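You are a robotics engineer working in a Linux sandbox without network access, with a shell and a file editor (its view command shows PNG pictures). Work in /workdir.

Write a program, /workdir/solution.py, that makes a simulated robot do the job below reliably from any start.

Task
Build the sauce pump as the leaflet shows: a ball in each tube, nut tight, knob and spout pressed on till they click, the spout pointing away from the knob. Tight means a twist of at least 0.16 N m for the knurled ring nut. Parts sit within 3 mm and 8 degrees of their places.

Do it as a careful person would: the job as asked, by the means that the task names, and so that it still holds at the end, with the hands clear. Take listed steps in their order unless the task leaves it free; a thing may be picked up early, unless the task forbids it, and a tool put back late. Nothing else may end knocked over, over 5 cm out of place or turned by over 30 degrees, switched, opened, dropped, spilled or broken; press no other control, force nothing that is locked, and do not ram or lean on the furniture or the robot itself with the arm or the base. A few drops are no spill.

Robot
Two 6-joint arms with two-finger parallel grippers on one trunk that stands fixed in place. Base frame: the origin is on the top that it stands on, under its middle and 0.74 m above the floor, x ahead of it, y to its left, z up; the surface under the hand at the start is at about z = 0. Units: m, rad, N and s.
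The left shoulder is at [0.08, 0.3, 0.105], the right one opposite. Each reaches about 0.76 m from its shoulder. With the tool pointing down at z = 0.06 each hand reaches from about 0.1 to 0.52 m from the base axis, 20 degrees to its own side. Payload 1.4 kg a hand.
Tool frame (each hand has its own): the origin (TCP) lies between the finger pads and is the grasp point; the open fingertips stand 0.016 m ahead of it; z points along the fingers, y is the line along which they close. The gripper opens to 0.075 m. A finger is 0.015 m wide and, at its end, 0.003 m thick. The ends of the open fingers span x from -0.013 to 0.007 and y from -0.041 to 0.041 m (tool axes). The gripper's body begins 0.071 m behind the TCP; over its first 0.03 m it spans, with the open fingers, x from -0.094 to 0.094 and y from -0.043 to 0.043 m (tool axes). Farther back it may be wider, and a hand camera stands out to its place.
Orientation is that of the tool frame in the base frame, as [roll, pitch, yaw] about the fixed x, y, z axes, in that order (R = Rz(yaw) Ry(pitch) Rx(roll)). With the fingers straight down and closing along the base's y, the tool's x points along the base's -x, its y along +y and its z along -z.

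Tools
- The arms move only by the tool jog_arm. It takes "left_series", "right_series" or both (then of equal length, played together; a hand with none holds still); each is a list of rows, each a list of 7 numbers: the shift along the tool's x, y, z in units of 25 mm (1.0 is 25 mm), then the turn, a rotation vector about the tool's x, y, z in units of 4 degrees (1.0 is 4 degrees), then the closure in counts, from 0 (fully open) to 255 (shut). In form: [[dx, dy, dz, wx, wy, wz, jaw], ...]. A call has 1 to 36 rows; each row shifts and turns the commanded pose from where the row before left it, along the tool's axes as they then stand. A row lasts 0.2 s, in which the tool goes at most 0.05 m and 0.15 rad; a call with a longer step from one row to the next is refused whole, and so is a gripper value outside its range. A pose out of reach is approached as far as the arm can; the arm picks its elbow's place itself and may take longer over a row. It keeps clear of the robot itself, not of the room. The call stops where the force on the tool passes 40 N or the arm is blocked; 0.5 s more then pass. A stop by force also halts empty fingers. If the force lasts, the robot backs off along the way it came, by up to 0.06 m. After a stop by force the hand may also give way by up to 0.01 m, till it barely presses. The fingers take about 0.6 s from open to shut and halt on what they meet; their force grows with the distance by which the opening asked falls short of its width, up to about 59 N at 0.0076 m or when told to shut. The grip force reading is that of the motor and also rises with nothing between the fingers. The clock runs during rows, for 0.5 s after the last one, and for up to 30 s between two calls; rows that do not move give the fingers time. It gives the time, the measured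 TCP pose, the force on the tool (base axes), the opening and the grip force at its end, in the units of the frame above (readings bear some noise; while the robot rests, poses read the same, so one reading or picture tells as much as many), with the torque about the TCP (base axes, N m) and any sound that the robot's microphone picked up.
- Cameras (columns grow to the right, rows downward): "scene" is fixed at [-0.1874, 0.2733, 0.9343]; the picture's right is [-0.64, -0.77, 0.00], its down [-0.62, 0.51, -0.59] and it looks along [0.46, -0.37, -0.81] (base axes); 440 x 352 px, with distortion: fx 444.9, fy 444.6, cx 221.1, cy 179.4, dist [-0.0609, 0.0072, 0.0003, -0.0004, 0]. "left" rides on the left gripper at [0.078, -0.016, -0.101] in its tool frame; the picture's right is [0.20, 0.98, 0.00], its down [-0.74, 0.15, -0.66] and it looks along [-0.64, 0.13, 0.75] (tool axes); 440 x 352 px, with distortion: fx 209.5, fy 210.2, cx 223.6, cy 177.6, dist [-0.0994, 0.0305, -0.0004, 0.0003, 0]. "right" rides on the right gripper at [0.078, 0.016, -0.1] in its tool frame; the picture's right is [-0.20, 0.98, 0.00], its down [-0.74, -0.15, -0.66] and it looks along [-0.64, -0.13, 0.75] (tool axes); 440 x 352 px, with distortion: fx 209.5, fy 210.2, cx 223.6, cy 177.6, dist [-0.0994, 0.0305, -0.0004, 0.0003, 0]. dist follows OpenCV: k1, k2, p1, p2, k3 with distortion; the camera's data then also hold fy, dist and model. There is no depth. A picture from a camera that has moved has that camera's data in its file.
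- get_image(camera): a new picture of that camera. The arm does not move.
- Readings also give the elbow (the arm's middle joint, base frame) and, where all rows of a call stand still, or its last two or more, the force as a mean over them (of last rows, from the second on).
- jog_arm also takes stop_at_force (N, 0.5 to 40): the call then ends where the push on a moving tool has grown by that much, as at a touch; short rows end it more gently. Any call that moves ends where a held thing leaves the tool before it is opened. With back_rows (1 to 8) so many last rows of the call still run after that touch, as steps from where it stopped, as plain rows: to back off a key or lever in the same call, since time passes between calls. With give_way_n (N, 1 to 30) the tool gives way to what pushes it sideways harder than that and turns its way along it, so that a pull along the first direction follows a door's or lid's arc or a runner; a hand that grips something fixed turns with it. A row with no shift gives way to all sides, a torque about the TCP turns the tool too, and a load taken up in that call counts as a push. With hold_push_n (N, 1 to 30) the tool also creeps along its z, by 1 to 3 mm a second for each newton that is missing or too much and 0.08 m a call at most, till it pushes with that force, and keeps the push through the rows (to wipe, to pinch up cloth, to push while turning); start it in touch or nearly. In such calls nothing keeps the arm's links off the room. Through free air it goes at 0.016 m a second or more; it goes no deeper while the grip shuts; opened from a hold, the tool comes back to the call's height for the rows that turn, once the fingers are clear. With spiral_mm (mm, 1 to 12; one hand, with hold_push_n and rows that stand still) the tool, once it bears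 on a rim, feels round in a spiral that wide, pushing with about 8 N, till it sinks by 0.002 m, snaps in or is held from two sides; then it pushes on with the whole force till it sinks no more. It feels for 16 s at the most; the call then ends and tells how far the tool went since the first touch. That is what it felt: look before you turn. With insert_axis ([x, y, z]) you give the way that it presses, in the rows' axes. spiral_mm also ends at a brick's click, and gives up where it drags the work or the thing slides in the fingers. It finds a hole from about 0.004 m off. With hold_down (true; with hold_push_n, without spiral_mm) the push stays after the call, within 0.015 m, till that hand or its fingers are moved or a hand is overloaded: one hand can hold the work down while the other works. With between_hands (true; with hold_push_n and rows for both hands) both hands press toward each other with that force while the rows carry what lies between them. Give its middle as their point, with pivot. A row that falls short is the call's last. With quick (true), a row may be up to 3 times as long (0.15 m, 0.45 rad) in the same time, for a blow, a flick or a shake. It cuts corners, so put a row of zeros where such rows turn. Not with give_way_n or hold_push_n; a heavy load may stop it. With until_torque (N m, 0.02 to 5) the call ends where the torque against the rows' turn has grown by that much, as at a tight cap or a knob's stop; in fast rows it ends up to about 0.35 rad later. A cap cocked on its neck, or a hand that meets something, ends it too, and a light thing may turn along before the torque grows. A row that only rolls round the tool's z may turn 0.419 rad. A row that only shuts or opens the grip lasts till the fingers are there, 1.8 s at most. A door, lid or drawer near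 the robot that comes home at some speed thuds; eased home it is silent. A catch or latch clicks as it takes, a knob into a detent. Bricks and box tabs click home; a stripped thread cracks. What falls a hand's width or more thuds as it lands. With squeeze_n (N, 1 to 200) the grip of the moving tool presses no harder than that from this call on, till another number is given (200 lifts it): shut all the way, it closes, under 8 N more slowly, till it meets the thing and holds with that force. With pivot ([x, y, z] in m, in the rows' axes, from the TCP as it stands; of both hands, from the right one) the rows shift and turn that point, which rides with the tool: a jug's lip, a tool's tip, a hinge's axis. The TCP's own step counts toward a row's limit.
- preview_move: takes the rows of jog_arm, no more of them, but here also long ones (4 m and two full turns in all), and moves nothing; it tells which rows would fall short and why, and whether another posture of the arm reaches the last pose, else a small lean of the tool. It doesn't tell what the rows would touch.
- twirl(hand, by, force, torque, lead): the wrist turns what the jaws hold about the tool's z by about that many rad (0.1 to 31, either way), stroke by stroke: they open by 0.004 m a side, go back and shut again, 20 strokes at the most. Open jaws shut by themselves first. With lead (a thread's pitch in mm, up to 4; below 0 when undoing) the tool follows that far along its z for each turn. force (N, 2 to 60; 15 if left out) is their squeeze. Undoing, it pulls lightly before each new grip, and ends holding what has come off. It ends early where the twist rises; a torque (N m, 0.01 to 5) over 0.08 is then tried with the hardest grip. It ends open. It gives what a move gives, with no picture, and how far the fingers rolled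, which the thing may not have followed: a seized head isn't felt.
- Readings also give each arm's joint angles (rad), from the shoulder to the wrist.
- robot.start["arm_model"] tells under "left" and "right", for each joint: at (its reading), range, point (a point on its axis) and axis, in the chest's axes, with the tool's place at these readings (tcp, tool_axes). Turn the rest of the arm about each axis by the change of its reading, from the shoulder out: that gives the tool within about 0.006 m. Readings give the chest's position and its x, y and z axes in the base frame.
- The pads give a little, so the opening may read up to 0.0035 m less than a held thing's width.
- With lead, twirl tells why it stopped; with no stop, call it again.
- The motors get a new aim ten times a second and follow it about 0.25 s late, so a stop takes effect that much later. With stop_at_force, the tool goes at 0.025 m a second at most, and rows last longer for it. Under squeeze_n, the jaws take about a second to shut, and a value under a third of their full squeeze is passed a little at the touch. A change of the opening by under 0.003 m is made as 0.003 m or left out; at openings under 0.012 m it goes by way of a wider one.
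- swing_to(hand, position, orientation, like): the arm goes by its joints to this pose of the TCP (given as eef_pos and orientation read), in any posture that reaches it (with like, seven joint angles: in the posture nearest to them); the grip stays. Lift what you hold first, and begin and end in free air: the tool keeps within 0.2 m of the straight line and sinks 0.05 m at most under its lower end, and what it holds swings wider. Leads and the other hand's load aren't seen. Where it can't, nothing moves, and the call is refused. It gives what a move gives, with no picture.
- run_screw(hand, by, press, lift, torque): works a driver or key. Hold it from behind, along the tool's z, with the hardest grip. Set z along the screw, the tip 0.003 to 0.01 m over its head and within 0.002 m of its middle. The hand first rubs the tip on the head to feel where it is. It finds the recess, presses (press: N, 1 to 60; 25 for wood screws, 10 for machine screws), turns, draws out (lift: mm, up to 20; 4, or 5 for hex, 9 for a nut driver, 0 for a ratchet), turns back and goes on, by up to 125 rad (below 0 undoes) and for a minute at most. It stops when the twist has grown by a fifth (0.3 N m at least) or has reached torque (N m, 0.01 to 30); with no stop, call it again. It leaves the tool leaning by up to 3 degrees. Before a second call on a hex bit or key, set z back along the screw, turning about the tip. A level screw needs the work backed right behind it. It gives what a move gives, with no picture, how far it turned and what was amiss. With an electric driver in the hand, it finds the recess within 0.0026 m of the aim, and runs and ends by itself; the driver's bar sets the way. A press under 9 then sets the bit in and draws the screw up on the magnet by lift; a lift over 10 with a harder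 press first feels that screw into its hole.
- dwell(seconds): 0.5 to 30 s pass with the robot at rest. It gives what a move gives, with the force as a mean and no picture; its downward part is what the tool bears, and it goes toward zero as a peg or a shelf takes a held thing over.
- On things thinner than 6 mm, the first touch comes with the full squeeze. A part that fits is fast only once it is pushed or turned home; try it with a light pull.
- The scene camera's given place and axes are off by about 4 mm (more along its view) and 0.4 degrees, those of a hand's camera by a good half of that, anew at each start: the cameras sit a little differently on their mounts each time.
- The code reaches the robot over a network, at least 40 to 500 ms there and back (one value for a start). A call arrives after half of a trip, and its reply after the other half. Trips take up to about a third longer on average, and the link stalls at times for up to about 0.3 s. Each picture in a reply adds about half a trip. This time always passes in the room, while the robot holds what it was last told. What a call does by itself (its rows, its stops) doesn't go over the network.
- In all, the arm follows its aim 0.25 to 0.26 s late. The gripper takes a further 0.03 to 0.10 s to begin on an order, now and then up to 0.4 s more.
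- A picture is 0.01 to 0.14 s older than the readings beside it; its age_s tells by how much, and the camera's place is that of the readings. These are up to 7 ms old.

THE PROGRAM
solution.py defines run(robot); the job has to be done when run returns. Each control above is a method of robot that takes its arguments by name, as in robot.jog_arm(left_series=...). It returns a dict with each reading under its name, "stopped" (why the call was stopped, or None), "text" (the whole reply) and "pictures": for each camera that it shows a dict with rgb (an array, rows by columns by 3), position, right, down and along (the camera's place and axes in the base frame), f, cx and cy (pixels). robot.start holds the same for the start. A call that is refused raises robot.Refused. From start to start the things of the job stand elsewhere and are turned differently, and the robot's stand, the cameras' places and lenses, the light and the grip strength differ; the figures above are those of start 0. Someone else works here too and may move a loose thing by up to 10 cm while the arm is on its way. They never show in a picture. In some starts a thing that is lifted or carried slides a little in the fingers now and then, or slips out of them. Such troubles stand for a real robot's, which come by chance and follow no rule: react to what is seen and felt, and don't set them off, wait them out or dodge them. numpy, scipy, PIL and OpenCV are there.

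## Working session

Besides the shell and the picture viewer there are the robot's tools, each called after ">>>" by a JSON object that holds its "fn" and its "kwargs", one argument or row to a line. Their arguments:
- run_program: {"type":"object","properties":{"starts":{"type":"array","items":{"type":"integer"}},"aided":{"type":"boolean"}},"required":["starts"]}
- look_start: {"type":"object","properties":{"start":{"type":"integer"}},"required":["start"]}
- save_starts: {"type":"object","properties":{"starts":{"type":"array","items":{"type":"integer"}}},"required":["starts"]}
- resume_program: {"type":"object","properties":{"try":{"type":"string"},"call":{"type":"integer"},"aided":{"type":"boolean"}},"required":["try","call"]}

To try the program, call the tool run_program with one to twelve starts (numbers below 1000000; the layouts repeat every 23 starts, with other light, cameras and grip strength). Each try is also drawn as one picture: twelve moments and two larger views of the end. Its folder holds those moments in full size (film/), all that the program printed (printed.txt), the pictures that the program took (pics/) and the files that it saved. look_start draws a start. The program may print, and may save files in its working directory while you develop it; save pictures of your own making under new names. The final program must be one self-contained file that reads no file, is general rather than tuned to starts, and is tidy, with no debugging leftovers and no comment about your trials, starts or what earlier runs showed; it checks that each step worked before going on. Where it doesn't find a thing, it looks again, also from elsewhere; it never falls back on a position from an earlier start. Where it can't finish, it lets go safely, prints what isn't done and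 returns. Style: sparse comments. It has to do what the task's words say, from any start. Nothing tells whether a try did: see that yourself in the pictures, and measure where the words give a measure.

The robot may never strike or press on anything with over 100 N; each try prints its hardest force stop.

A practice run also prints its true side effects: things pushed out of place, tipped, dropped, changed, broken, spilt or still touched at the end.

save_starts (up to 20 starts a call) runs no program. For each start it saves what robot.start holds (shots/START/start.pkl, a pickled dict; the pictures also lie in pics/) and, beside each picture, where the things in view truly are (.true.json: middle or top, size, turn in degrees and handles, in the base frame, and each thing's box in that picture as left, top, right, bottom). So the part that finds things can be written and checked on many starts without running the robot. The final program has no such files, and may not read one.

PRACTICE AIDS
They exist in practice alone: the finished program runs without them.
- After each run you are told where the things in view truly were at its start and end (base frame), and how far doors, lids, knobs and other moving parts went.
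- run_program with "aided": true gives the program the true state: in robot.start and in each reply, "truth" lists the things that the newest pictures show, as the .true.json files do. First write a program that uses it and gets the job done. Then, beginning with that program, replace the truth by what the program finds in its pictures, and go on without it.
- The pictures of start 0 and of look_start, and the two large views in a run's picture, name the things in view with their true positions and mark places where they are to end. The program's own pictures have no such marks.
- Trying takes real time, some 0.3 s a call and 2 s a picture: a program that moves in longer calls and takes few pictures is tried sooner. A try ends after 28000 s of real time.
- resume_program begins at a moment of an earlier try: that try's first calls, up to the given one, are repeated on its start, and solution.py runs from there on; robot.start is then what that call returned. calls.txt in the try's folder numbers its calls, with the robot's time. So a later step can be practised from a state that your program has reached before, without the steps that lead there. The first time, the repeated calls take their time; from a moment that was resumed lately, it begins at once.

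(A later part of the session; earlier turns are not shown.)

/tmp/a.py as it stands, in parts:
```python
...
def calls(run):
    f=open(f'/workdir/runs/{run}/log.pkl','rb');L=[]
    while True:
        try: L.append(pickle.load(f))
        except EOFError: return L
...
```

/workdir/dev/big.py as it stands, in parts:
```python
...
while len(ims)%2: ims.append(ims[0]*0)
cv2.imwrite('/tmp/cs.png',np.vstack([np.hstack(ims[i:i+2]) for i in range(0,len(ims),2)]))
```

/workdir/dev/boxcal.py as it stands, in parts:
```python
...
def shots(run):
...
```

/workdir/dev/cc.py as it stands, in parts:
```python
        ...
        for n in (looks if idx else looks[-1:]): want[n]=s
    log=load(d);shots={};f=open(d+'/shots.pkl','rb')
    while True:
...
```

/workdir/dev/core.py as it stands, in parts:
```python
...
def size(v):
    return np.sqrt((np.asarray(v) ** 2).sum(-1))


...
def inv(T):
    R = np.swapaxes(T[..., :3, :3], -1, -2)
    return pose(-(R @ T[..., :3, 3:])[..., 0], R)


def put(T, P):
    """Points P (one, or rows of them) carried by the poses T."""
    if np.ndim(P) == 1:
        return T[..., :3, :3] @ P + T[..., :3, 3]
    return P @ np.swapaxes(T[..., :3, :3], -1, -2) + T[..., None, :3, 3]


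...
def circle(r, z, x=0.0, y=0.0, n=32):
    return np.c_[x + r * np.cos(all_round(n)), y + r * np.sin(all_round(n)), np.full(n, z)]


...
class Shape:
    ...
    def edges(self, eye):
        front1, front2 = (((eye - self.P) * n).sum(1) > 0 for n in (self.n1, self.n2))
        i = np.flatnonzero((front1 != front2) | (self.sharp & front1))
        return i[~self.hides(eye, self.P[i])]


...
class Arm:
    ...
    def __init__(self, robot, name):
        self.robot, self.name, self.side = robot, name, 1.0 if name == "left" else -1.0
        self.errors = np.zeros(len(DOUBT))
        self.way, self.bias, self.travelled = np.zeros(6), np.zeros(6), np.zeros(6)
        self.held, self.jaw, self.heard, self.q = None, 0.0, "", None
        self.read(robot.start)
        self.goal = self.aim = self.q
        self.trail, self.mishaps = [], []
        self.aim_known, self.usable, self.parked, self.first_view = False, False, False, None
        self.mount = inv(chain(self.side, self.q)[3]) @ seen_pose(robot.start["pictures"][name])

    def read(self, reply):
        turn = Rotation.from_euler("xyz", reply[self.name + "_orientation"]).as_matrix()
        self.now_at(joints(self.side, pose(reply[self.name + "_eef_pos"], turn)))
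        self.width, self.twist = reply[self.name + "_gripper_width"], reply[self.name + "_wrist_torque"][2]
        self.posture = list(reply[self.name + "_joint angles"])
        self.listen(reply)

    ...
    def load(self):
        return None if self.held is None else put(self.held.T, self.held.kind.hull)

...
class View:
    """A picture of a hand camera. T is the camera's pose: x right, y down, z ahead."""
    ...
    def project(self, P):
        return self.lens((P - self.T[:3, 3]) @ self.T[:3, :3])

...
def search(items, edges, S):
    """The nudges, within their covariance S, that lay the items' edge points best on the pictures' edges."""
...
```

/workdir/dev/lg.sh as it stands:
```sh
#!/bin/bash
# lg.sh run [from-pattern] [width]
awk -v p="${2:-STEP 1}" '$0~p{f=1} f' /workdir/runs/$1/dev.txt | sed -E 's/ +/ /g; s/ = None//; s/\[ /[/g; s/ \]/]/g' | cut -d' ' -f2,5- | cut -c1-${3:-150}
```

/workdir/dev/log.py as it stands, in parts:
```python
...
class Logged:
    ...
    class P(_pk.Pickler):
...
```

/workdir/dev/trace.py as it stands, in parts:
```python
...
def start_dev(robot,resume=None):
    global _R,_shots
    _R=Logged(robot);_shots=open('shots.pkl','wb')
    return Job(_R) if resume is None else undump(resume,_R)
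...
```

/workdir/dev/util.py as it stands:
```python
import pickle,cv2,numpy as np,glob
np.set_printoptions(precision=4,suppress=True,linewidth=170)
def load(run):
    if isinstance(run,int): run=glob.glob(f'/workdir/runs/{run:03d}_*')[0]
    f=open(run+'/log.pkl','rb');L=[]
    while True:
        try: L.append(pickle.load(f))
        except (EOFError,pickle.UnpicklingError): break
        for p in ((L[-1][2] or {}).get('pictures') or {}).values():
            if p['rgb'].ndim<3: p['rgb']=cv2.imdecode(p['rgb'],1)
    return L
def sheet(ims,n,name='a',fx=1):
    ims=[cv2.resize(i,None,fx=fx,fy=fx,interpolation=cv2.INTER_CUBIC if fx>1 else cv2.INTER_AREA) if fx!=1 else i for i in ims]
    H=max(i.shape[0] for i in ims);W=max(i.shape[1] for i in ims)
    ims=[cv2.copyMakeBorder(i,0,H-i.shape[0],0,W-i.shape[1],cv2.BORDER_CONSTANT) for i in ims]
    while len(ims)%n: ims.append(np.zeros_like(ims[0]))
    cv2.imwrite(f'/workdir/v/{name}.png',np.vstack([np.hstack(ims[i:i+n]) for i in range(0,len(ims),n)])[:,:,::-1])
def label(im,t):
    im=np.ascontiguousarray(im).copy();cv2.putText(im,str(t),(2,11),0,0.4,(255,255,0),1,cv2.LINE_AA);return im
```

```bash
cd /workdir; cat > dev/bd.py <<'E'
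from util import *
import re,core as C
from core import *
K={k.name:k for k in vars(C).values() if isinstance(k,Kind)};seen={}
for d in sorted(glob.glob('/workdir/runs/0[34]*/dev.txt')):
    s=int(d.split('start')[1].split('/')[0]);m=re.search(r'^ *(\d+) .*==== STEP 1 ',open(d).read(),re.M)
    if not m: continue
    f=open(d[:-7]+'shots.pkl','rb');last=None
    while True:
        try: x=pickle.load(f)
        except Exception: break
        if x[0]>int(m.group(1)): break
        last=x
    if not last: continue
    th=last[2];o=[]
    for k,T in th:
        if k=='ball':
            o.append(min((round(size(put(U,K[n].points)[:,:2]-T[:2,3]).min()*1000),n) for n,U in th if U is not T and n!='board')+(round(T[2,3]*1000),))
    seen.setdefault(s%23,[]).append(o)
for l in sorted(seen): print(l,seen[l][-1],seen[l][0])
E
dev/py bd.py; dev/lg.sh 041_start324 "STEP 10" 190 | head -150
```

```text
0 [(42, 'spout', 10), (46, 'spout', 10)] [(42, 'spout', 10), (46, 'spout', 10)]
1 [(121, 'collar', 10), (30, 'crock', 0)] [(35, 'crock', 0), (121, 'collar', 10)]
2 [(47, 'spout', 0), (236, 'collar', 0)] []
3 [(58, 'crock', 0), (65, 'spout', 10)] [(56, 'crock', 0), (64, 'spout', 10)]
4 [(41, 'collar', 0), (69, 'spout', 0)] [(41, 'collar', 0), (69, 'spout', 0)]
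5 [(107, 'spout', 0), (68, 'leaflet', 0)] [(106, 'spout', 0), (67, 'leaflet', 0)]
6 [(30, 'ball', 0), (30, 'ball', 0)] [(30, 'ball', 0), (30, 'ball', 0)]
7 [(65, 'knob', 0), (84, 'spring', 10)] [(65, 'knob', 0), (84, 'spring', 10)]
8 [(76, 'collar', 0), (80, 'crock', 0)] [(76, 'collar', 0), (80, 'crock', 0)]
9 [(53, 'crock', 0), (58, 'collar', 0)] [(54, 'crock', 0), (57, 'collar', 0)]
10 [(75, 'spout', 0), (58, 'crock', 0)] [(75, 'spout', 0), (58, 'crock', 0)]
11 [(31, 'crock', 0), (128, 'collar', 10)] [(33, 'crock', 0), (131, 'collar', 10)]
12 [(50, 'crock', 0), (50, 'knob', 0)] [(50, 'crock', 0), (50, 'knob', 0)]
13 [(36, 'collar', 0), (145, 'collar', 10)] [(36, 'collar', 0), (142, 'collar', 10)]
14 [(43, 'crock', 0), (44, 'collar', 10)] [(43, 'crock', 0), (44, 'collar', 10)]
15 [(46, 'spout', 0), (193, 'collar', 0)] [(46, 'spout', 0), (193, 'collar', 0)]
16 [(75, 'knob', 0), (67, 'spout', 10)] []
17 [(83, 'collar', 0), (148, 'ball', 0)] [(83, 'collar', 0), (148, 'ball', 0)]
18 [(157, 'spout', 0), (26, 'crock', 0)] [(157, 'spout', 0), (26, 'crock', 0)]
19 [(26, 'ball', 0), (26, 'ball', 10)] [(27, 'ball', 0), (27, 'ball', 10)]
20 [(120, 'collar', 0), (156, 'ball', 10)] [(120, 'collar', 0), (156, 'ball', 10)]
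21 [(63, 'collar', 0), (39, 'leaflet', 0)] [(63, 'collar', 0), (38, 'leaflet', 0)]
22 [(31, 'spout', 0), (57, 'crock', 0)] [(31, 'spout', 0), (63, 'crock', 0)]
597 ==== STEP 10 second collar
598 plan collar seat 6 = (left T[-2.3 -4. 19.4]l150y60 . 0.046 seat 12) T[-2.3 -4. 19.4]l150y60
598 > pick left collar T[-2.3 -4. 19.4]l150y60 . 0.046
601 look left collar = True boar+60 coll+75/0.7mm P0
603 reach T[304.1 -46.7 38.2]l150y11 0.002 miss [0.6 -0.1 1.] bias [-0. -3. -4. 2. 3. 1.]
604 look left collar = True boar+57 knob-13 coll+84/0.3mm P0
604 !! pick the knob has moved
604 TROUBLE the knob has moved
605 > look_over knob T[366.6 -4.3 6.3]l53y-175
607 REFIT knob 0.28>0.50 [-0.4 1.2 3.1 2.2 1.5 -1.2]
607 look left knob = True leaf+95 boar+76 coll+65 P0
607 look_over knob T[366.6 -4.3 6.3]l53y-175 = True
607 plan collar seat 6 = (left T[-8.4 0. 18.1]l150y180 . 0.046 seat 20) T[-8.4 0. 18.1]l150y180
607 > pick left collar T[-8.4 0. 18.1]l150y180 . 0.046
609 look left collar = True leaf+82 boar+63 croc+33 coll+82/0.2mm P33
613 reach T[306.7 -29. 36.9]l150y131 0.002 miss [0.8 0.4 1.] bias [-1. 1. -3. -1. 1. -2.]
614 REFIT collar 0.62>0.70 [0. -0.5 0. 0. 0. -0.]
614 look left collar = True leaf+73 boar+61 knob-10 coll+62/0.4mm P0
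614 !! pick the knob has moved
614 TROUBLE the knob has moved
615 > look_over knob T[366.3 -3. 9.4]l51y-177
617 look left knob = True leaf+94 boar+74 lid+45 coll+65 knob+39/0.6mm P45
617 look_over knob T[366.3 -3. 9.4]l51y-177 = True
617 plan collar seat 6 = (left T[-1.2 -4.5 19.6]l150y75 . 0.046 seat 11) T[-1.2 -4.5 19.6]l150y75
617 > pick left collar T[-1.2 -4.5 19.6]l150y75 . 0.046
619 look left collar = True boar+67 coll+84/0.2mm P0
621 reach T[305.3 -50.9 38.5]l150y26 0.002 miss [0.8 0.7 1.1] bias [-0. -3. -2. -3. 1. -4.]
622 look left collar = True boar+56 coll+82/0.6mm P0
623 reach T[305.4 -50.9 38.5]l150y26 0.002 miss [0.4 0.8 -1.4] bias [-0. -3. -2. -3. 1. -4.]
624 look left collar = True boar+52 coll+76/0.6mm P0
628 reach T[315.4 -46.4 19.4]l150y26 0.001 miss [0.2 0.9 -1.5] bias [-2. 1. -2. -3. -12. -3.]
629 REFIT board 0.42>0.58 [0.3 -0.5 -0. -0. 0. 0.1]
629 look left collar = True coll+80/0.7mm P0
630 set_jaw 0 20 w 23.4
632 look left collar = True boar+62 coll+69/0.2mm P0 held T[-4.7 0.1 19.8]l149y77
632 plan collar seat 20 = (left T[-1.7 -5.8 19.4]l149y75 . 0.000 seat 11) T[-1.7 -5.8 19.4]l149y75
632 > lower left seat 11
635 look left collar = True leaf+97 boar+71 knob+41 lid+87 body+61 plun+54 nut+77 coll+56 coll+56/0.0mm P79 held T[-4.7 0.1 19.8]l150y77
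638 reach T[462.4 123.7 229.]l150y-80 0.001 miss [0.4 -0.3 0.2] bias [-0. -1. -5. 3. 0. -2.]
639 look left collar = True leaf+96 boar+72 knob+43 lid+89 body+61 plun+54 nut+78 coll+81 coll+53/0.0mm P81 held T[-4.7 0.1 19.8]l150y77
643 reach T[462.5 123.7 228.9]l150y-80 0.001 miss [0.4 0.3 -1.6] bias [1. -2. -11. 4. -1. -2.]
644 look left collar = True leaf+97 boar+73 knob+45 lid+88 body+61 plun+56 nut+78 coll+77 coll+53/0.0mm P80 held T[-4.7 0.1 19.7]l150y77
648 reach T[462.5 123.7 228.9]l150y-80 0.001 miss [0. -0.7 -2.6] bias [-2. -1. -12. 7. -1. -3.]
649 look left collar = True leaf+97 boar+73 knob+42 lid+87 body+62 plun+53 nut+79 coll+73 coll+55/0.0mm P80 held T[-4.7 0.1 19.7]l150y77
649 > sink left seat 11 0.036 0.003
649 height left seat 11 = 0.050
650 height left seat 11 = 0.036
650 sink left seat 11 0.036 0.003 = True
650 > sink left seat 11 0 0.006
650 height left seat 11 = 0.036
651 height left seat 11 = 0.022
652 height left seat 11 = 0.006
653 height left seat 11 = 0.000
653 sink left seat 11 0 0.006 = True
653 > release left 0.036
654 set_jaw 0.036 w 35.5
656 look left collar = True boar+74 knob+45 lid+89 body+63 plun+45 nut+75 coll+74 coll+65/0.5mm P77
656 presence . collar . = 0.491
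656 truth crock [0.491, 0.14] [0.0, 0.11] y-137 t0 | body [0.49, 0.14] [0.008, 0.138] y40 t0 | spring [0.467, 0.119] [0.04, 0.09] y31 t0 | plunger [0.467, 0.119] [0.09, 0.205] y138 t0 | lid 
656 ==== STEP 11 knob on
657 plan knob seat 6 = (left T[0.1 -0.4 23.8]l142y-74 . 0.060 seat 21) T[0.1 -0.4 23.8]l142y-74
657 > pick left knob T[0.1 -0.4 23.8]l142y-74 . 0.060
660 REFIT knob 0.17>0.41 [-0.3 -3.4 -4.4 -2.1 -1.1 0.7]
660 look left knob = True leaf+92 boar+50 croc+65 P65
662 reach T[359. 18.5 40.7]l163y104 0.002 miss [0.2 -1.1 0.] bias [3. -4. -0. 2. 0. 0.]
663 look left knob leaf+92 boar+68 P19
665 reach T[360.8 12.4 19.7]l163y104 0.001 miss [1. -0.5 -0.3] bias [2. -1. 3. 0. -2. -1.]
666 look left knob boar+72 P0
667 set_jaw 0 200 w 40.3
669 look left knob leaf+93 boar+73 croc+32 P32 held T[-15.1 -0. 18.7]l142y-77
669 plan knob seat 20 = (left T[0.1 -0.4 24.]l142y-74 . 0.000 seat 21) T[0.1 -0.4 24.]l142y-74
669 > lower left seat 21
672 look left knob leaf+96 boar+71 lid+80 P79 held T[-15.1 -0. 18.7]l142y-77
676 reach T[464. 117.5 233.5]l142y-78 0.001 miss [-0. -0.9 2.4] bias [-2. -4. 8. -7. -4. 0.]
677 look left knob leaf+97 boar+71 lid+85 P84 held T[-15.1 -0. 18.7]l142y-77
680 reach T[463.9 117.4 233.5]l142y-78 0.001 miss [-0.1 0.1 -0.4] bias [1. -5. -2. -2. -3. -3.]
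681 look left knob leaf+96 boar+69 lid+82 P82 held T[-15.1 -0. 18.7]l142y-77
685 reach T[463.9 117.5 233.4]l142y-78 0.001 miss [-0. -1.2 -1.9] bias [-2. -3. -6. 0. -2. -2.]
686 look left knob leaf+97 boar+71 lid+83 P81 held T[-15.1 -0. 18.7]l142y-77
686 > sink left seat 21 0.003 0.003
686 height left seat 21 = 0.016
687 height left seat 21 = 0.007
689 wiggle left T[463.9 117.5 224.1]l142y-78 0.002 0 0 2
689 height left seat 21 = 0.004
690 height left seat 21 = 0.005
690 sink left seat 21 0.003 0.003 = True
690 > sink left seat 21 0 0.006
690 height left seat 21 = 0.005
691 height left seat 21 = 0.006
691 sink left seat 21 0 0.006 = True
691 > release left 0.052
692 set_jaw 0.052 w 52.2
694 look left knob = False leaf+96 boar+71 lid+74 body+32 nut+77 knob-12/1.9mm P56
694 REFIT knob 0.12>0.49 [-3.7 1.5 -13.9 -14.2 8.5 -0.]
694 presence . knob . = -0.514
694 > look_over knob T[463.7 117.7 193.4]l0y-5
696 look left knob = False leaf+95 boar+70 lid+70 body+52 nut+56 coll+69 coll+69 knob-2/0.6mm P54
696 look_over knob T[463.7 117.7 193.4]l0y-5 = False
696 presence . knob . = -0.501
696 TROUBLE the knob is not in its place
697 > look_over knob T[463.6 117.5 193.5]l0y-5
699 look left knob = False leaf+95 boar+67 croc+59 lid+75 body+45 nut+52 coll+68 coll+68 spou+35 knob-4/0.2mm P65
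699 look_over knob T[463.6 117.5 193.5]l0y-5 = False
699 > locate knob . (. 0.130)
699 best_guess knob . knob (. 0.130) = (0.070 0.326 T[494.2 -10.1 8.4]l32y-73 0.200)
701 look left None leaf+91 boar+72 croc+46 lid+40 plun+45 nut+46 coll+46 coll+46 P43
701 best_guess knob . knob (. 0.130) = (0.081 0.339 T[491.7 -13.1 6.8]l21y-75 0.200)
701 > look_over knob T[491.7 -13.1 6.8]l21y-75
703 look left knob leaf+71 croc+48 lid+54 P52
703 best_guess knob . knob (. 0.130) = (0.000 0.000 None 0.000)
705 look left None boar+81 croc+59 knob-7 lid+53 nut+53 coll+41 coll+41 P51
705 best_guess knob . knob (. 0.130) = (0.000 0.000 None 0.000)
708 look left None leaf+89 boar+66 croc+41 lid+46 body+49 plun+79 nut+51 coll+41 coll+41 P46
708 best_guess knob . knob (. 0.169) = (0.602 0.465 T[491.5 -29.6 32.2]l180y104 0.000)
708 plan knob seat 6 = (left T[4.3 -4.3 14.4]l30y-45 . 0.052 spare 48) T[4.3 -4.3 14.4]l30y-45
708 > pick left knob T[4.3 -4.3 14.4]l30y-45 . 0.052
710 look left knob = True leaf+92 croc+44 knob+47/2.5mm P44
711 reach T[474.6 -20.3 35.7]l149y149 0.002 miss [0.9 0.8 1.1] bias [-0. -0. -0. 0. -0. -0.]
712 look left knob = True leaf+92 croc+43 knob+34/0.4mm P43
716 reach T[484.5 -26.6 16.7]l148y149 0.001 miss [0.6 -2.2 0.1] bias [5. -1. 3. 1. -3. 3.]
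717 look left knob = True leaf+95 knob+34/0.6mm P0
720 reach T[484.5 -26.6 16.7]l148y149 0.001 miss [1.1 0.1 -0.3] bias [3. 2. -1. 1. -2. 3.]
721 look left knob = True leaf+90 knob+34/0.4mm P0
722 set_jaw 0 200 w 41.0
724 look left knob = True leaf+90 knob+35/0.5mm P0 held T[-13.1 -0.1 -8.6]l30y49
724 plan knob seat 20 = (left T[5. -4.9 14.]l30y-45 . 0.000 spare 1) T[5. -4.9 14.]l30y-45
724 > lower left spare 1
726 look left knob = True croc+64 knob+52/0.4mm P53 held T[-13.4 -0.1 -8.3]l31y49
727 reach T[398.8 370.1 44.4]l147y-176 0.002 miss [0.6 0.2 1.] bias [1. 1. -1. 1. -1. 2.]
728 look left knob = True croc+63 knob+53/0.0mm P54 held T[-13.4 -0.1 -8.2]l31y49
729 reach T[398.8 370.1 23.4]l147y-176 0.002 miss [0.6 0.1 0.8] bias [1. 1. -1. 1. -1. 2.]
730 look left knob = True croc+68 knob+32/0.1mm P68 held T[-13.4 -0.1 -8.3]l31y49
730 > sink left spare 1 0 0.003
730 height left spare 1 = 0.004
731 height left spare 1 = 0.003
731 sink left spare 1 0 0.003 = True
731 > sink left spare 1 0 0.006
731 height left spare 1 = 0.003
732 height left spare 1 = 0.000
732 sink left spare 1 0 0.006 = True
732 > release left 0.060
733 set_jaw 0.060 w 60.2
735 look left knob = True croc+51 lid+37 knob+50/1.9mm P46
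735 plan knob seat 8 = (left T[3.9 -3.9 15.4]l30y-45 . 0.060 spare 67) T[3.9 -3.9 15.4]l30y-45
735 > pick left knob T[3.9 -3.9 15.4]l30y-45 . 0.060
737 look left knob = True croc+59 lid+43 knob+48/0.2mm P53
738 reach T[388. 370. 36.5]l149y-177 0.002 miss [0.5 -1.3 -0.5] bias [0. 0. -0. 0. -0. 0.]
739 look left knob = True croc+70 knob+42/0.5mm P70
740 reach T[399.1 370.9 17.9]l149y-177 0.001 miss [0.1 -0.7 -0.7] bias [0. 0. -0. 0. -0. 0.]
741 look left knob = True croc+69 knob+36/0.2mm P69
```

```bash
cd /workdir; cat > dev/tt.py <<'E'
"""tt.py run name from to : truth of a thing over the calls"""
from util import *
log=load('/workdir/runs/'+sys.argv[1]);last=None
for n in range(int(sys.argv[3]),min(int(sys.argv[4]),len(log))):
    for o in log[n][2].get('truth') or []:
        if sys.argv[2] in o['name'] and log[n][2].get('pictures'):
            s=f"{o['centre']} {o['foot_top_z']} y{o['yaw']} t{o['tilt']}"
            if s!=last: print(n,s)
            last=s
E
cat > dev/pn.py <<'E'
"""pn.py run calls... : pictures by call number, with believed outlines on the right"""
from util import *
import core as C
from core import *
K={k.name:k for k in vars(C).values() if isinstance(k,Kind)}
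d='/workdir/runs/'+sys.argv[1];log=load(d);want=[int(a) for a in sys.argv[2:]];shots={};f=open(d+'/shots.pkl','rb')
while True:
    try: s=pickle.load(f)
    except Exception: break
    if s[0] in want: shots[s[0]]=s
ims=[]
for n in want:
    p=[v for k,v in log[n][2]['pictures'].items() if k!='scene'][0];im=p['rgb'] if np.ndim(p['rgb'])==3 else cv2.imdecode(p['rgb'],1)
    im=np.uint8(255*(im[:250,:,::-1]/255.)**.7);z=1.6;im=cv2.resize(im,None,fx=z,fy=z,interpolation=cv2.INTER_CUBIC)
    if n in shots:
        v=View.__new__(View);v.f=np.array([p['f'],p.get('fy',p['f'])]);v.c=np.array([p['cx'],p['cy']]);v.k=np.array(p['dist']);v.T=shots[n][1]
        for k,T in shots[n][2]:
            if k in os.environ.get('K','knob').split(','):
                sh=K[k].shape
                for u in v.project(put(T,sh.P[sh.edges(put(inv(T),v.T[:3,3]))])):
                    if abs(u).max()<999: cv2.circle(im,tuple(np.round((u+.5)*z-.5).astype(int).tolist()),0,(0,255,0),1)
    cv2.putText(im,str(n),(2,im.shape[0]-5),0,0.6,(0,255,255),1);ims.append(im)
while len(ims)%2: ims.append(ims[0]*0)
cv2.imwrite('/tmp/cs.png',np.vstack([np.hstack(ims[i:i+2]) for i in range(0,len(ims),2)]))
E
cat dev/util.py | head -30; dev/py tt.py 041_start324 knob 0 800; dev/py pn.py 041_start324 604 617 660 663 669 677
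```

```text
import pickle,cv2,numpy as np,glob
np.set_printoptions(precision=4,suppress=True,linewidth=170)
def load(run):
    if isinstance(run,int): run=glob.glob(f'/workdir/runs/{run:03d}_*')[0]
    f=open(run+'/log.pkl','rb');L=[]
    while True:
        try: L.append(pickle.load(f))
        except (EOFError,pickle.UnpicklingError): break
        for p in ((L[-1][2] or {}).get('pictures') or {}).values():
            if p['rgb'].ndim<3: p['rgb']=cv2.imdecode(p['rgb'],1)
    return L
def sheet(ims,n,name='a',fx=1):
    ims=[cv2.resize(i,None,fx=fx,fy=fx,interpolation=cv2.INTER_CUBIC if fx>1 else cv2.INTER_AREA) if fx!=1 else i for i in ims]
    H=max(i.shape[0] for i in ims);W=max(i.shape[1] for i in ims)
    ims=[cv2.copyMakeBorder(i,0,H-i.shape[0],0,W-i.shape[1],cv2.BORDER_CONSTANT) for i in ims]
    while len(ims)%n: ims.append(np.zeros_like(ims[0]))
    cv2.imwrite(f'/workdir/v/{name}.png',np.vstack([np.hstack(ims[i:i+n]) for i in range(0,len(ims),n)])[:,:,::-1])
def label(im,t):
    im=np.ascontiguousarray(im).copy();cv2.putText(im,str(t),(2,11),0,0.4,(255,255,0),1,cv2.LINE_AA);return imTraceback (most recent call last):
  File "/workdir/dev/tt.py", line 3, in <module>
    log=load('/workdir/runs/'+sys.argv[1]);last=None
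                              ^^^
NameError: name 'sys' is not defined. Did you forget to import 'sys'?
Traceback (most recent call last):
  File "/workdir/dev/pn.py", line 6, in <module>
    d='/workdir/runs/'+sys.argv[1];log=load(d);want=[int(a) for a in sys.argv[2:]];shots={};f=open(d+'/shots.pkl','rb')
                       ^^^
NameError: name 'sys' is not defined. Did you forget to import 'sys'?
```

```bash
cd /workdir; sed -i '1s/import pickle/import sys,os,pickle/' dev/util.py; dev/py tt.py 041_start324 knob 0 900; dev/py pn.py 041_start324 604 617 660 663 669 677
```

```text
0 [0.368, 0.011, 0.016] [0.0, 0.032] y-135.0 t0
669 [0.365, 0.011, 0.04] [0.024, 0.057] y-133.0 t1
672 [0.465, 0.117, 0.237] [0.204, 0.269] y32.0 t54
677 [0.467, 0.12, 0.227] [0.194, 0.26] y32.0 t55
681 [0.466, 0.116, 0.23] [0.198, 0.263] y32.0 t55
686 [0.467, 0.12, 0.232] [0.199, 0.265] y32.0 t55
694 [0.498, -0.028, 0.016] [0.0, 0.032] y103.0 t180
724 [0.495, -0.028, 0.035] [0.018, 0.052] y102.0 t179
726 [0.405, 0.372, 0.048] [0.032, 0.065] y137.0 t180
728 [0.405, 0.372, 0.041] [0.024, 0.057] y137.0 t179
730 [0.405, 0.372, 0.02] [0.004, 0.036] y137.0 t180
735 [0.406, 0.373, 0.016] [0.0, 0.032] y137.0 t180
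747 [0.405, 0.372, 0.043] [0.027, 0.059] y137.0 t179
749 [0.377, 0.438, 0.044] [0.028, 0.061] y155.0 t179
752 [0.378, 0.441, 0.042] [0.025, 0.058] y156.0 t179
754 [0.377, 0.44, 0.02] [0.004, 0.036] y156.0 t179
759 [0.379, 0.441, 0.016] [0.0, 0.032] y156.0 t180
769 [0.378, 0.44, 0.044] [0.028, 0.06] y157.0 t180
771 [0.392, 0.417, 0.048] [0.031, 0.064] y142.0 t180
773 [0.392, 0.417, 0.041] [0.025, 0.057] y142.0 t179
776 [0.392, 0.415, 0.021] [0.004, 0.037] y142.0 t179
781 [0.389, 0.415, 0.016] [0.0, 0.032] y142.0 t180
790 [0.388, 0.415, 0.043] [0.027, 0.059] y142.0 t179
792 [0.481, 0.382, 0.05] [0.034, 0.066] y113.0 t179
795 [0.48, 0.381, 0.039] [0.023, 0.056] y112.0 t179
799 [0.48, 0.379, 0.02] [0.004, 0.036] y112.0 t180
804 [0.481, 0.379, 0.016] [0.0, 0.032] y112.0 t180
814 [0.479, 0.38, 0.041] [0.025, 0.058] y112.0 t179
816 [0.39, 0.314, 0.045] [0.029, 0.061] y108.0 t179
818 [0.392, 0.315, 0.04] [0.024, 0.056] y108.0 t179
821 [0.391, 0.313, 0.02] [0.004, 0.036] y108.0 t180
826 [0.395, 0.312, 0.016] [0.0, 0.032] y108.0 t180
845 [0.394, 0.311, 0.045] [0.029, 0.061] y108.0 t180
847 [0.391, 0.329, 0.042] [0.025, 0.058] y115.0 t179
850 [0.391, 0.331, 0.039] [0.023, 0.055] y116.0 t180
853 [0.39, 0.329, 0.017] [0.001, 0.033] y115.0 t179
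858 [0.392, 0.33, 0.016] [0.0, 0.032] y115.0 t180
878 [0.391, 0.33, 0.016] [0.0, 0.032] y117.0 t180
893 [0.391, 0.33, 0.045] [0.029, 0.061] y117.0 t180
895 [0.262, 0.429, 0.044] [0.027, 0.06] y113.0 t179
897 [0.26, 0.429, 0.035] [0.019, 0.052] y114.0 t179
899 [0.259, 0.43, 0.016] [0.0, 0.033] y114.0 t179
```

View /tmp/cs.png

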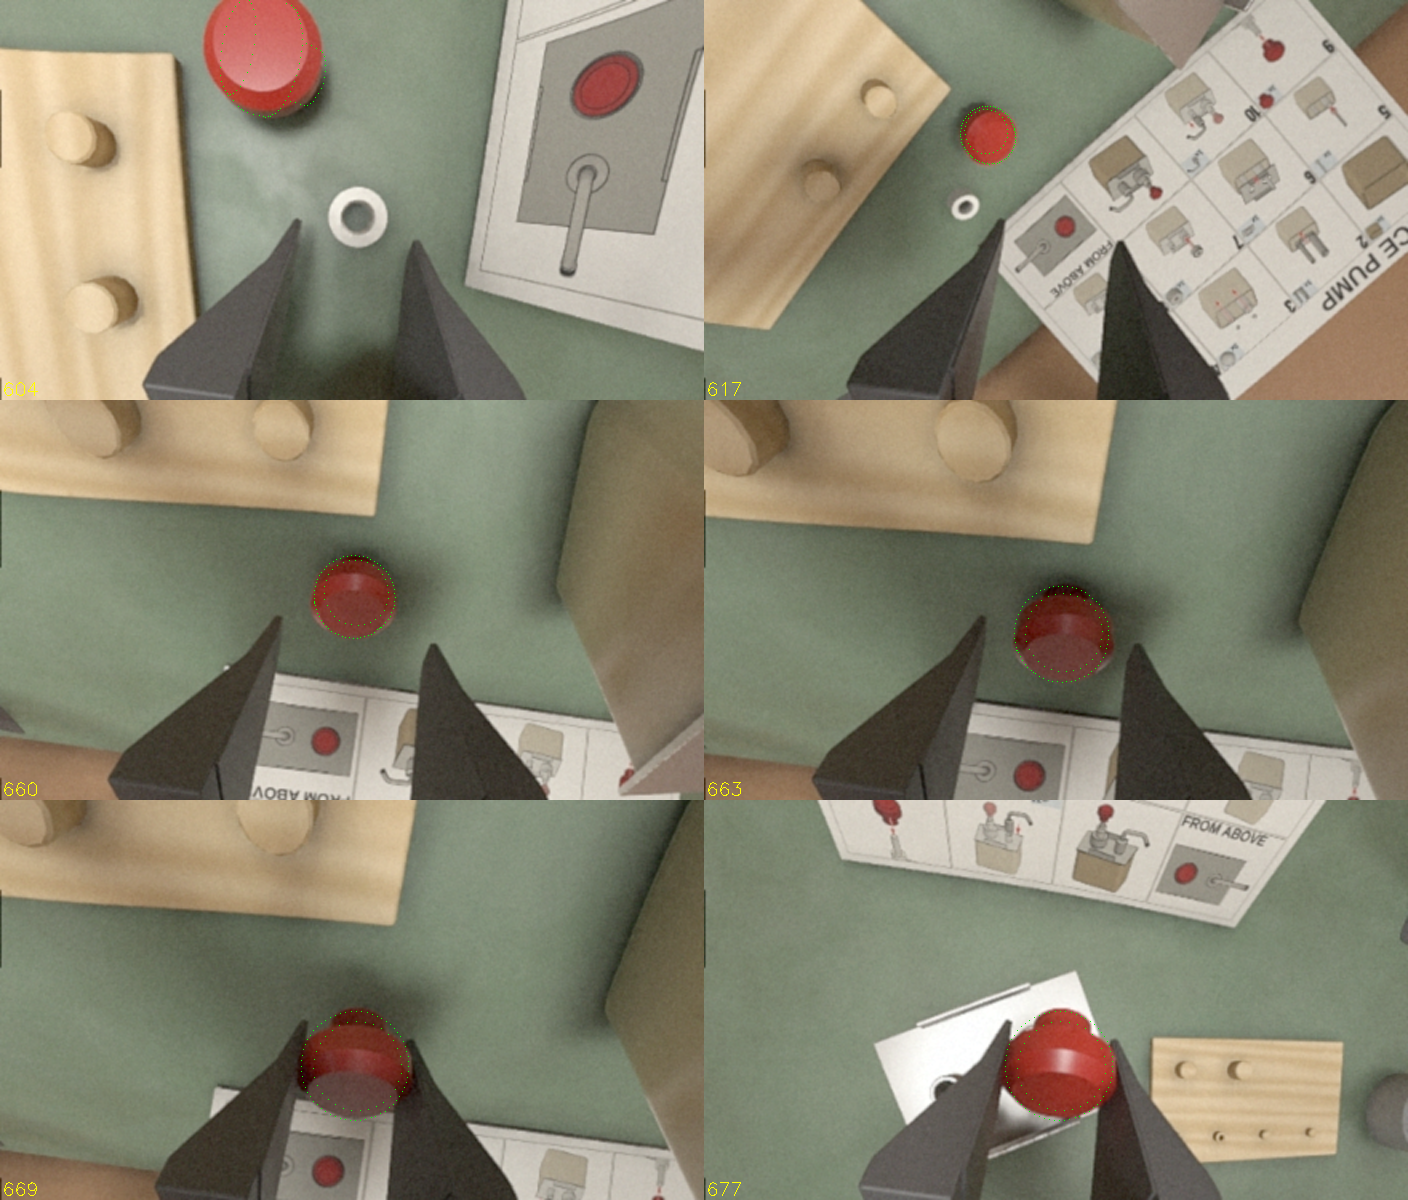

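```bash
cd /workdir; dev/lg.sh 041_start324 "STEP 0" 190 | grep -n "knob" | head -30; for d in runs/03[345]_* runs/041_*; do echo $d $(( $(echo $d | sed 's/.*start//') % 23 )) $(grep -m2 "best_guess knob" $d/dev.txt | sed -E 's/.*= \(//; s/T\[.*\]//'); done | sort -k2 -n
```

```text
18:16 best_guess knob . = (0.485 0.455 T[370.7 -1.6 5.8]l49y-180 0.200)
24:16 > locate knob None
25:16 best_guess knob . knob None = (0.485 0.451 T[368.4 -3.1 7.3]l56y-173 0.200)
57:26 look left crock = True leaf+92 boar+76 knob+45 lid+41 plun+59 coll+75 croc+37/0.3mm P0
60:26 things ['leafletT[535. -143.7 0.1]l0y-165', 'boardT[213.1 69.2 -0.3]l0y-159', 'crockT[487. 138.4 0.2]l0y-138', 'knobT[367.1 -4. 6.2]l53y-175', 'lidT[818.3 190.9 -0.2]l0y119', 'bodyT[688.4
105:81 look left body = True leaf+91 croc+63 knob+32 lid+46 coll+66 body+43/0.7mm P63 held T[75.8 30.2 88.1]l142y78
107:83 look left body = True leaf+91 croc+52 knob+34 lid+43 coll+66 body+44/0.5mm P52 held T[76.2 30. 87.8]l142y78
119:89 look left body = True leaf+93 croc+48 knob+31 lid+46 coll+64 body+45/1.0mm P47
194:156 look left body = True leaf+92 boar+64 croc+80 knob+36 lid+36 nut+63 coll+77 body+70/0.3mm P74
210:171 look left spring leaf+92 boar+75 croc+87 knob+58 lid+38 body+64 plun+68 nut+62 coll+75 spou+44 P76 held T[-26.5 -0. 37.8]l142y115
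529:575 look left collar = True leaf+96 boar+67 knob+32 lid+84 body+62 plun+65 nut+76 coll+49/0.1mm P79 held T[-4.1 0.1 19.4]l149y-180
531:580 look left collar = True leaf+97 boar+69 knob+31 lid+87 body+67 plun+68 nut+76 coll+68 coll+54/0.1mm P81 held T[-4.1 0.1 19.5]l149y-180
533:585 look left collar = True leaf+96 boar+70 knob+32 lid+87 body+65 plun+63 nut+71 coll+65 coll+52/0.1mm P80 held T[-4. 0.1 19.4]l149y-180
535:590 look left collar = True leaf+97 boar+71 knob+32 lid+89 body+67 plun+66 nut+79 coll+70 coll+51/0.1mm P83 held T[-4. 0.1 19.5]l150y-180
556:604 look left collar = True boar+57 knob-13 coll+84/0.3mm P0
557:604 !! pick the knob has moved
558:604 TROUBLE the knob has moved
559:605 > look_over knob T[366.6 -4.3 6.3]l53y-175
560:607 REFIT knob 0.28>0.50 [-0.4 1.2 3.1 2.2 1.5 -1.2]
561:607 look left knob = True leaf+95 boar+76 coll+65 P0
562:607 look_over knob T[366.6 -4.3 6.3]l53y-175 = True
568:614 look left collar = True leaf+73 boar+61 knob-10 coll+62/0.4mm P0
569:614 !! pick the knob has moved
570:614 TROUBLE the knob has moved
571:615 > look_over knob T[366.3 -3. 9.4]l51y-177
572:617 look left knob = True leaf+94 boar+74 lid+45 coll+65 knob+39/0.6mm P45
573:617 look_over knob T[366.3 -3. 9.4]l51y-177 = True
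588:635 look left collar = True leaf+97 boar+71 knob+41 lid+87 body+61 plun+54 nut+77 coll+56 coll+56/0.0mm P79 held T[-4.7 0.1 19.8]l150y77
590:639 look left collar = True leaf+96 boar+72 knob+43 lid+89 body+61 plun+54 nut+78 coll+81 coll+53/0.0mm P81 held T[-4.7 0.1 19.8]l150y77
592:644 look left collar = True leaf+97 boar+73 knob+45 lid+88 body+61 plun+56 nut+78 coll+77 coll+53/0.0mm P80 held T[-4.7 0.1 19.7]l150y77
runs/033_start207 0 0.557 0.586 l0y44 0.000) 0.563 0.582 l0y45 0.000)
runs/033_start208 1 0.540 0.557 l0y28 0.000) 0.555 0.548 l0y27 0.000)
runs/035_start231 1 0.607 0.576 l0y125 0.000) 0.621 0.573 l0y125 0.000)
runs/033_start209 2 0.656 0.643 l4y-32 0.200) 0.644 0.660 l4y-107 0.200)
runs/035_start232 2 0.607 0.563 l0y-53 0.000) 0.605 0.562 l0y-56 0.000)
runs/041_start324 2 0.485 0.455 l49y-180 0.200) 0.485 0.451 l56y-173 0.200)
runs/035_start233 3 0.643 0.566 l0y-22 0.000) 0.642 0.574 l0y-21 0.000)
runs/041_start325 3 0.549 0.608 l0y123 0.000) 0.551 0.608 l0y124 0.200)
runs/035_start234 4 0.630 0.564 l0y-156 0.000) 0.641 0.568 l0y149 0.000)
runs/034_start212 5 0.659 0.556 l0y4 0.000) 0.657 0.569 l0y-108 0.000)
runs/041_start304 5 0.576 0.514 l0y-99 0.000) 0.615 0.570 l0y-46 0.000)
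runs/034_start213 6 0.435 0.471 l0y-99 0.000) 0.443 0.466 l0y-97 0.000)
runs/035_start236 6 0.600 0.641 l0y63 0.000) 0.597 0.643 l0y66 0.000)
runs/034_start214 7 0.639 0.624 l0y-38 0.000) 0.640 0.680 l0y-164 0.000)
runs/041_start214 7 0.516 0.565 l0y-41 0.000) 0.511 0.569 l0y-41 0.000)
runs/041_start306 7 0.569 0.620 l0y-119 0.000) 0.564 0.628 l0y-169 0.000)
runs/034_start215 8 0.631 0.558 l0y151 0.000) 0.642 0.584 l0y148 0.000)
runs/035_start238 8 0.625 0.579 l0y-2 0.000) 0.634 0.569 l0y-4 0.000)
runs/034_start216 9 0.575 0.552 l0y50 0.000) 0.576 0.551 l0y52 0.000)
runs/041_start331 9 0.578 0.627 l0y-96 0.000) 0.580 0.634 l0y-96 0.000)
runs/034_start217 10 0.647 0.581 l0y11 0.000) 0.637 0.578 l0y-33 0.000)
runs/034_start218 11 0.705 0.623 l6y68 0.200) 0.720 0.587 l0y19 0.000)
runs/035_start241 11 0.685 0.678 l0y-160 0.000) 0.706 0.694 l0y-81 0.000)
runs/041_start310 11 0.682 0.688 l0y-7 0.000) 0.688 0.699 l0y34 0.000)
runs/034_start219 12 0.538 0.522 l0y28 0.000) 0.548 0.519 l0y29 0.000)
runs/034_start220 13 0.735 0.658 l0y-94 0.000) 0.726 0.699 l0y-94 0.000)
runs/035_start243 13 0.765 0.666 l0y21 0.000) 0.766 0.663 l0y-59 0.000)
runs/041_start312 13 0.711 0.699 l0y30 0.000) 0.652 0.696 l0y125 0.000)
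runs/041_start335 13 0.674 0.588 l0y98 0.000) 0.683 0.592 l0y-20 0.000)
runs/034_start221 14 0.524 0.560 l0y-178 0.000) 0.515 0.560 l0y158 0.000)
runs/034_start222 15 0.523 0.556 l0y135 0.000) 0.520 0.567 l0y135 0.000)
runs/033_start200 16 0.622 0.548 l0y-91 0.000) 0.631 0.578 l0y-92 0.000)
runs/034_start223 16 0.696 0.592 l0y-93 0.000) 0.657 0.538 l0y-93 0.000)
runs/035_start246 16 0.648 0.626 l0y72 0.000) 0.643 0.650 l0y-21 0.000)
runs/041_start315 16 0.619 0.499 l0y108 0.000) 0.591 0.484 l0y-118 0.000)
runs/041_start338 16 0.633 0.563 l0y-104 0.000) 0.632 0.571 l0y122 0.000)
runs/033_start201 17 0.584 0.561 l0y143 0.000) 0.567 0.569 l0y-170 0.000)
runs/033_start202 18 0.540 0.599 l0y-39 0.000) 0.555 0.613 l0y-42 0.000)
runs/033_start203 19 0.480 0.611 l0y25 0.000) 0.520 0.616 l0y-127 0.000)
runs/035_start249 19 0.571 0.560 l0y82 0.000) 0.575 0.560 l0y61 0.000)
runs/033_start204 20 0.695 0.609 l0y163 0.000) 0.689 0.627 l0y-131 0.000)
runs/033_start205 21 0.596 0.631 l0y53 0.000) 0.618 0.624 l0y126 0.000)
runs/035_start251 21 0.659 0.542 l3y-126 0.200) 0.672 0.543 l0y-136 0.000)
runs/041_start343 21 0.679 0.590 l0y-66 0.000) 0.685 0.582 l0y-66 0.000)
runs/033_start206 22 0.475 0.521 l0y-42 0.000) 0.481 0.531 l0y-42 0.000)
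runs/035_start252 22 0.461 0.569 l0y-43 0.000) 0.468 0.582 l0y125 0.000)
```

```bash
cd /workdir; for d in runs/041_*; do echo "== $d $(tail -1 $d/dev.txt | awk '{print $2}')s"; grep -E "TROUBLE|TEXT (stopped|[a-z])|thud" $d/dev.txt | sed -E 's/ +/ /g' | cut -d' ' -f2,5- | cut -c1-110 | tr '\n' ';' | cut -c1-900; echo; done
```

```text
== runs/041_start214 1373.8s
108 TROUBLE the plunger has moved;121 TEXT None ['heard: thud'];145 TEXT None ['heard: thud'];

== runs/041_start304 1377.7s
99 TROUBLE the fingers missed the ball;171 TEXT None ['heard: thud'];179 TROUBLE the spring has moved;573 TROUBLE the right hand meets something;

== runs/041_start306 1738.8s
117 TEXT None ['heard: thud'];156 TEXT None ['heard: thud'];239 TROUBLE the nut has moved;

== runs/041_start310 1441.3s
129 TROUBLE the fingers missed the ball;153 TEXT None ['heard: thud'];

== runs/041_start312 1012.4s
88 TROUBLE the ball has moved;135 TROUBLE the knob has moved;175 TROUBLE the ball is not in its tube;204 TROUBLE the collar is not to be found;250 TROUBLE the collar is not to be found;280 TROUBLE the collar is not to be found;309 TROUBLE the collar is not to be found;338 TROUBLE the collar is not to be found;369 TROUBLE the collar is not to be found;

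== runs/041_start315 2191.3s
128 TEXT None ['heard: thud'];136 TROUBLE the knob has moved;161 TEXT None ['heard: thud'];489 TROUBLE the spout has moved;555 TROUBLE there is no room to grip the collar;619 TEXT None ['heard: thud'];623 TROUBLE the collar is not in its place;630 TROUBLE the collar has moved;782 TEXT stopped in row 5 (left hand): the held thing left the tool; the commanded pose is now the measured on;782 TROUBLE the left arm stopped in row 5 (left hand): the held thing left the tool; the commanded pose is now;788 TROUBLE the spout is not quite where it was;812 TROUBLE the spout is not quite where it was;

== runs/041_start324 2947.1s
153 TEXT None ['heard: thud'];242 TROUBLE the left arm does not reach;267 TROUBLE the left arm does not reach;604 TROUBLE the knob has moved;614 TROUBLE the knob has moved;696 TROUBLE the knob is not in its place;804 TROUBLE the knob does not come into a good grip;875 TROUBLE the left hand meets something;942 TROUBLE the left hand meets something;2258.1 the left hand meets something;2539.0 the knob does not come into a good grip;2704.0 the left hand meets something;2947.1 the knob does not come into a good grip;

== runs/041_start325 1155.9s
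126 TEXT None ['heard: thud'];

== runs/041_start331 1124.5s
100 TEXT None ['heard: thud'];127 TEXT None ['heard: thud'];189 TROUBLE the lid has moved;

== runs/041_start335 1608.0s
114 TEXT None ['heard: thud'];157 TEXT None ['heard: thud'];167 TROUBLE the collar has moved;234 TROUBLE the lid has moved;251 TEXT stopped in row 19 (left hand): the held thing left the tool; the commanded pose is now the measured o;251 TROUBLE the left arm stopped in row 19 (left hand): the held thing left the tool; the commanded pose is no;

== runs/041_start338 2186.9s
51 TROUBLE the body has moved;88 TROUBLE the body has moved;94 TROUBLE the body has moved;166 TEXT None ['heard: thud'];200 TEXT None ['heard: thud'];247 TROUBLE the plunger has moved;600 TROUBLE there is no room to grip the collar;611 TEXT stopped in row 5 (right hand): the force on the tool passed its limit at 40 N (the readings are from ;611 TROUBLE the right arm stopped in row 5 (right hand): the force on the tool passed its limit at 40 N (the r;615 TROUBLE there is no room to grip the collar;665 TROUBLE the collar has moved;669 TROUBLE the collar has moved;674 TROUBLE there is no room to grip the collar;

== runs/041_start343 1760.7s
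120 TEXT None ['heard: thud'];158 TEXT None ['heard: thud'];445 TROUBLE the right arm fell short;659 TROUBLE the collar has moved;723 TROUBLE the right arm does not reach;
```

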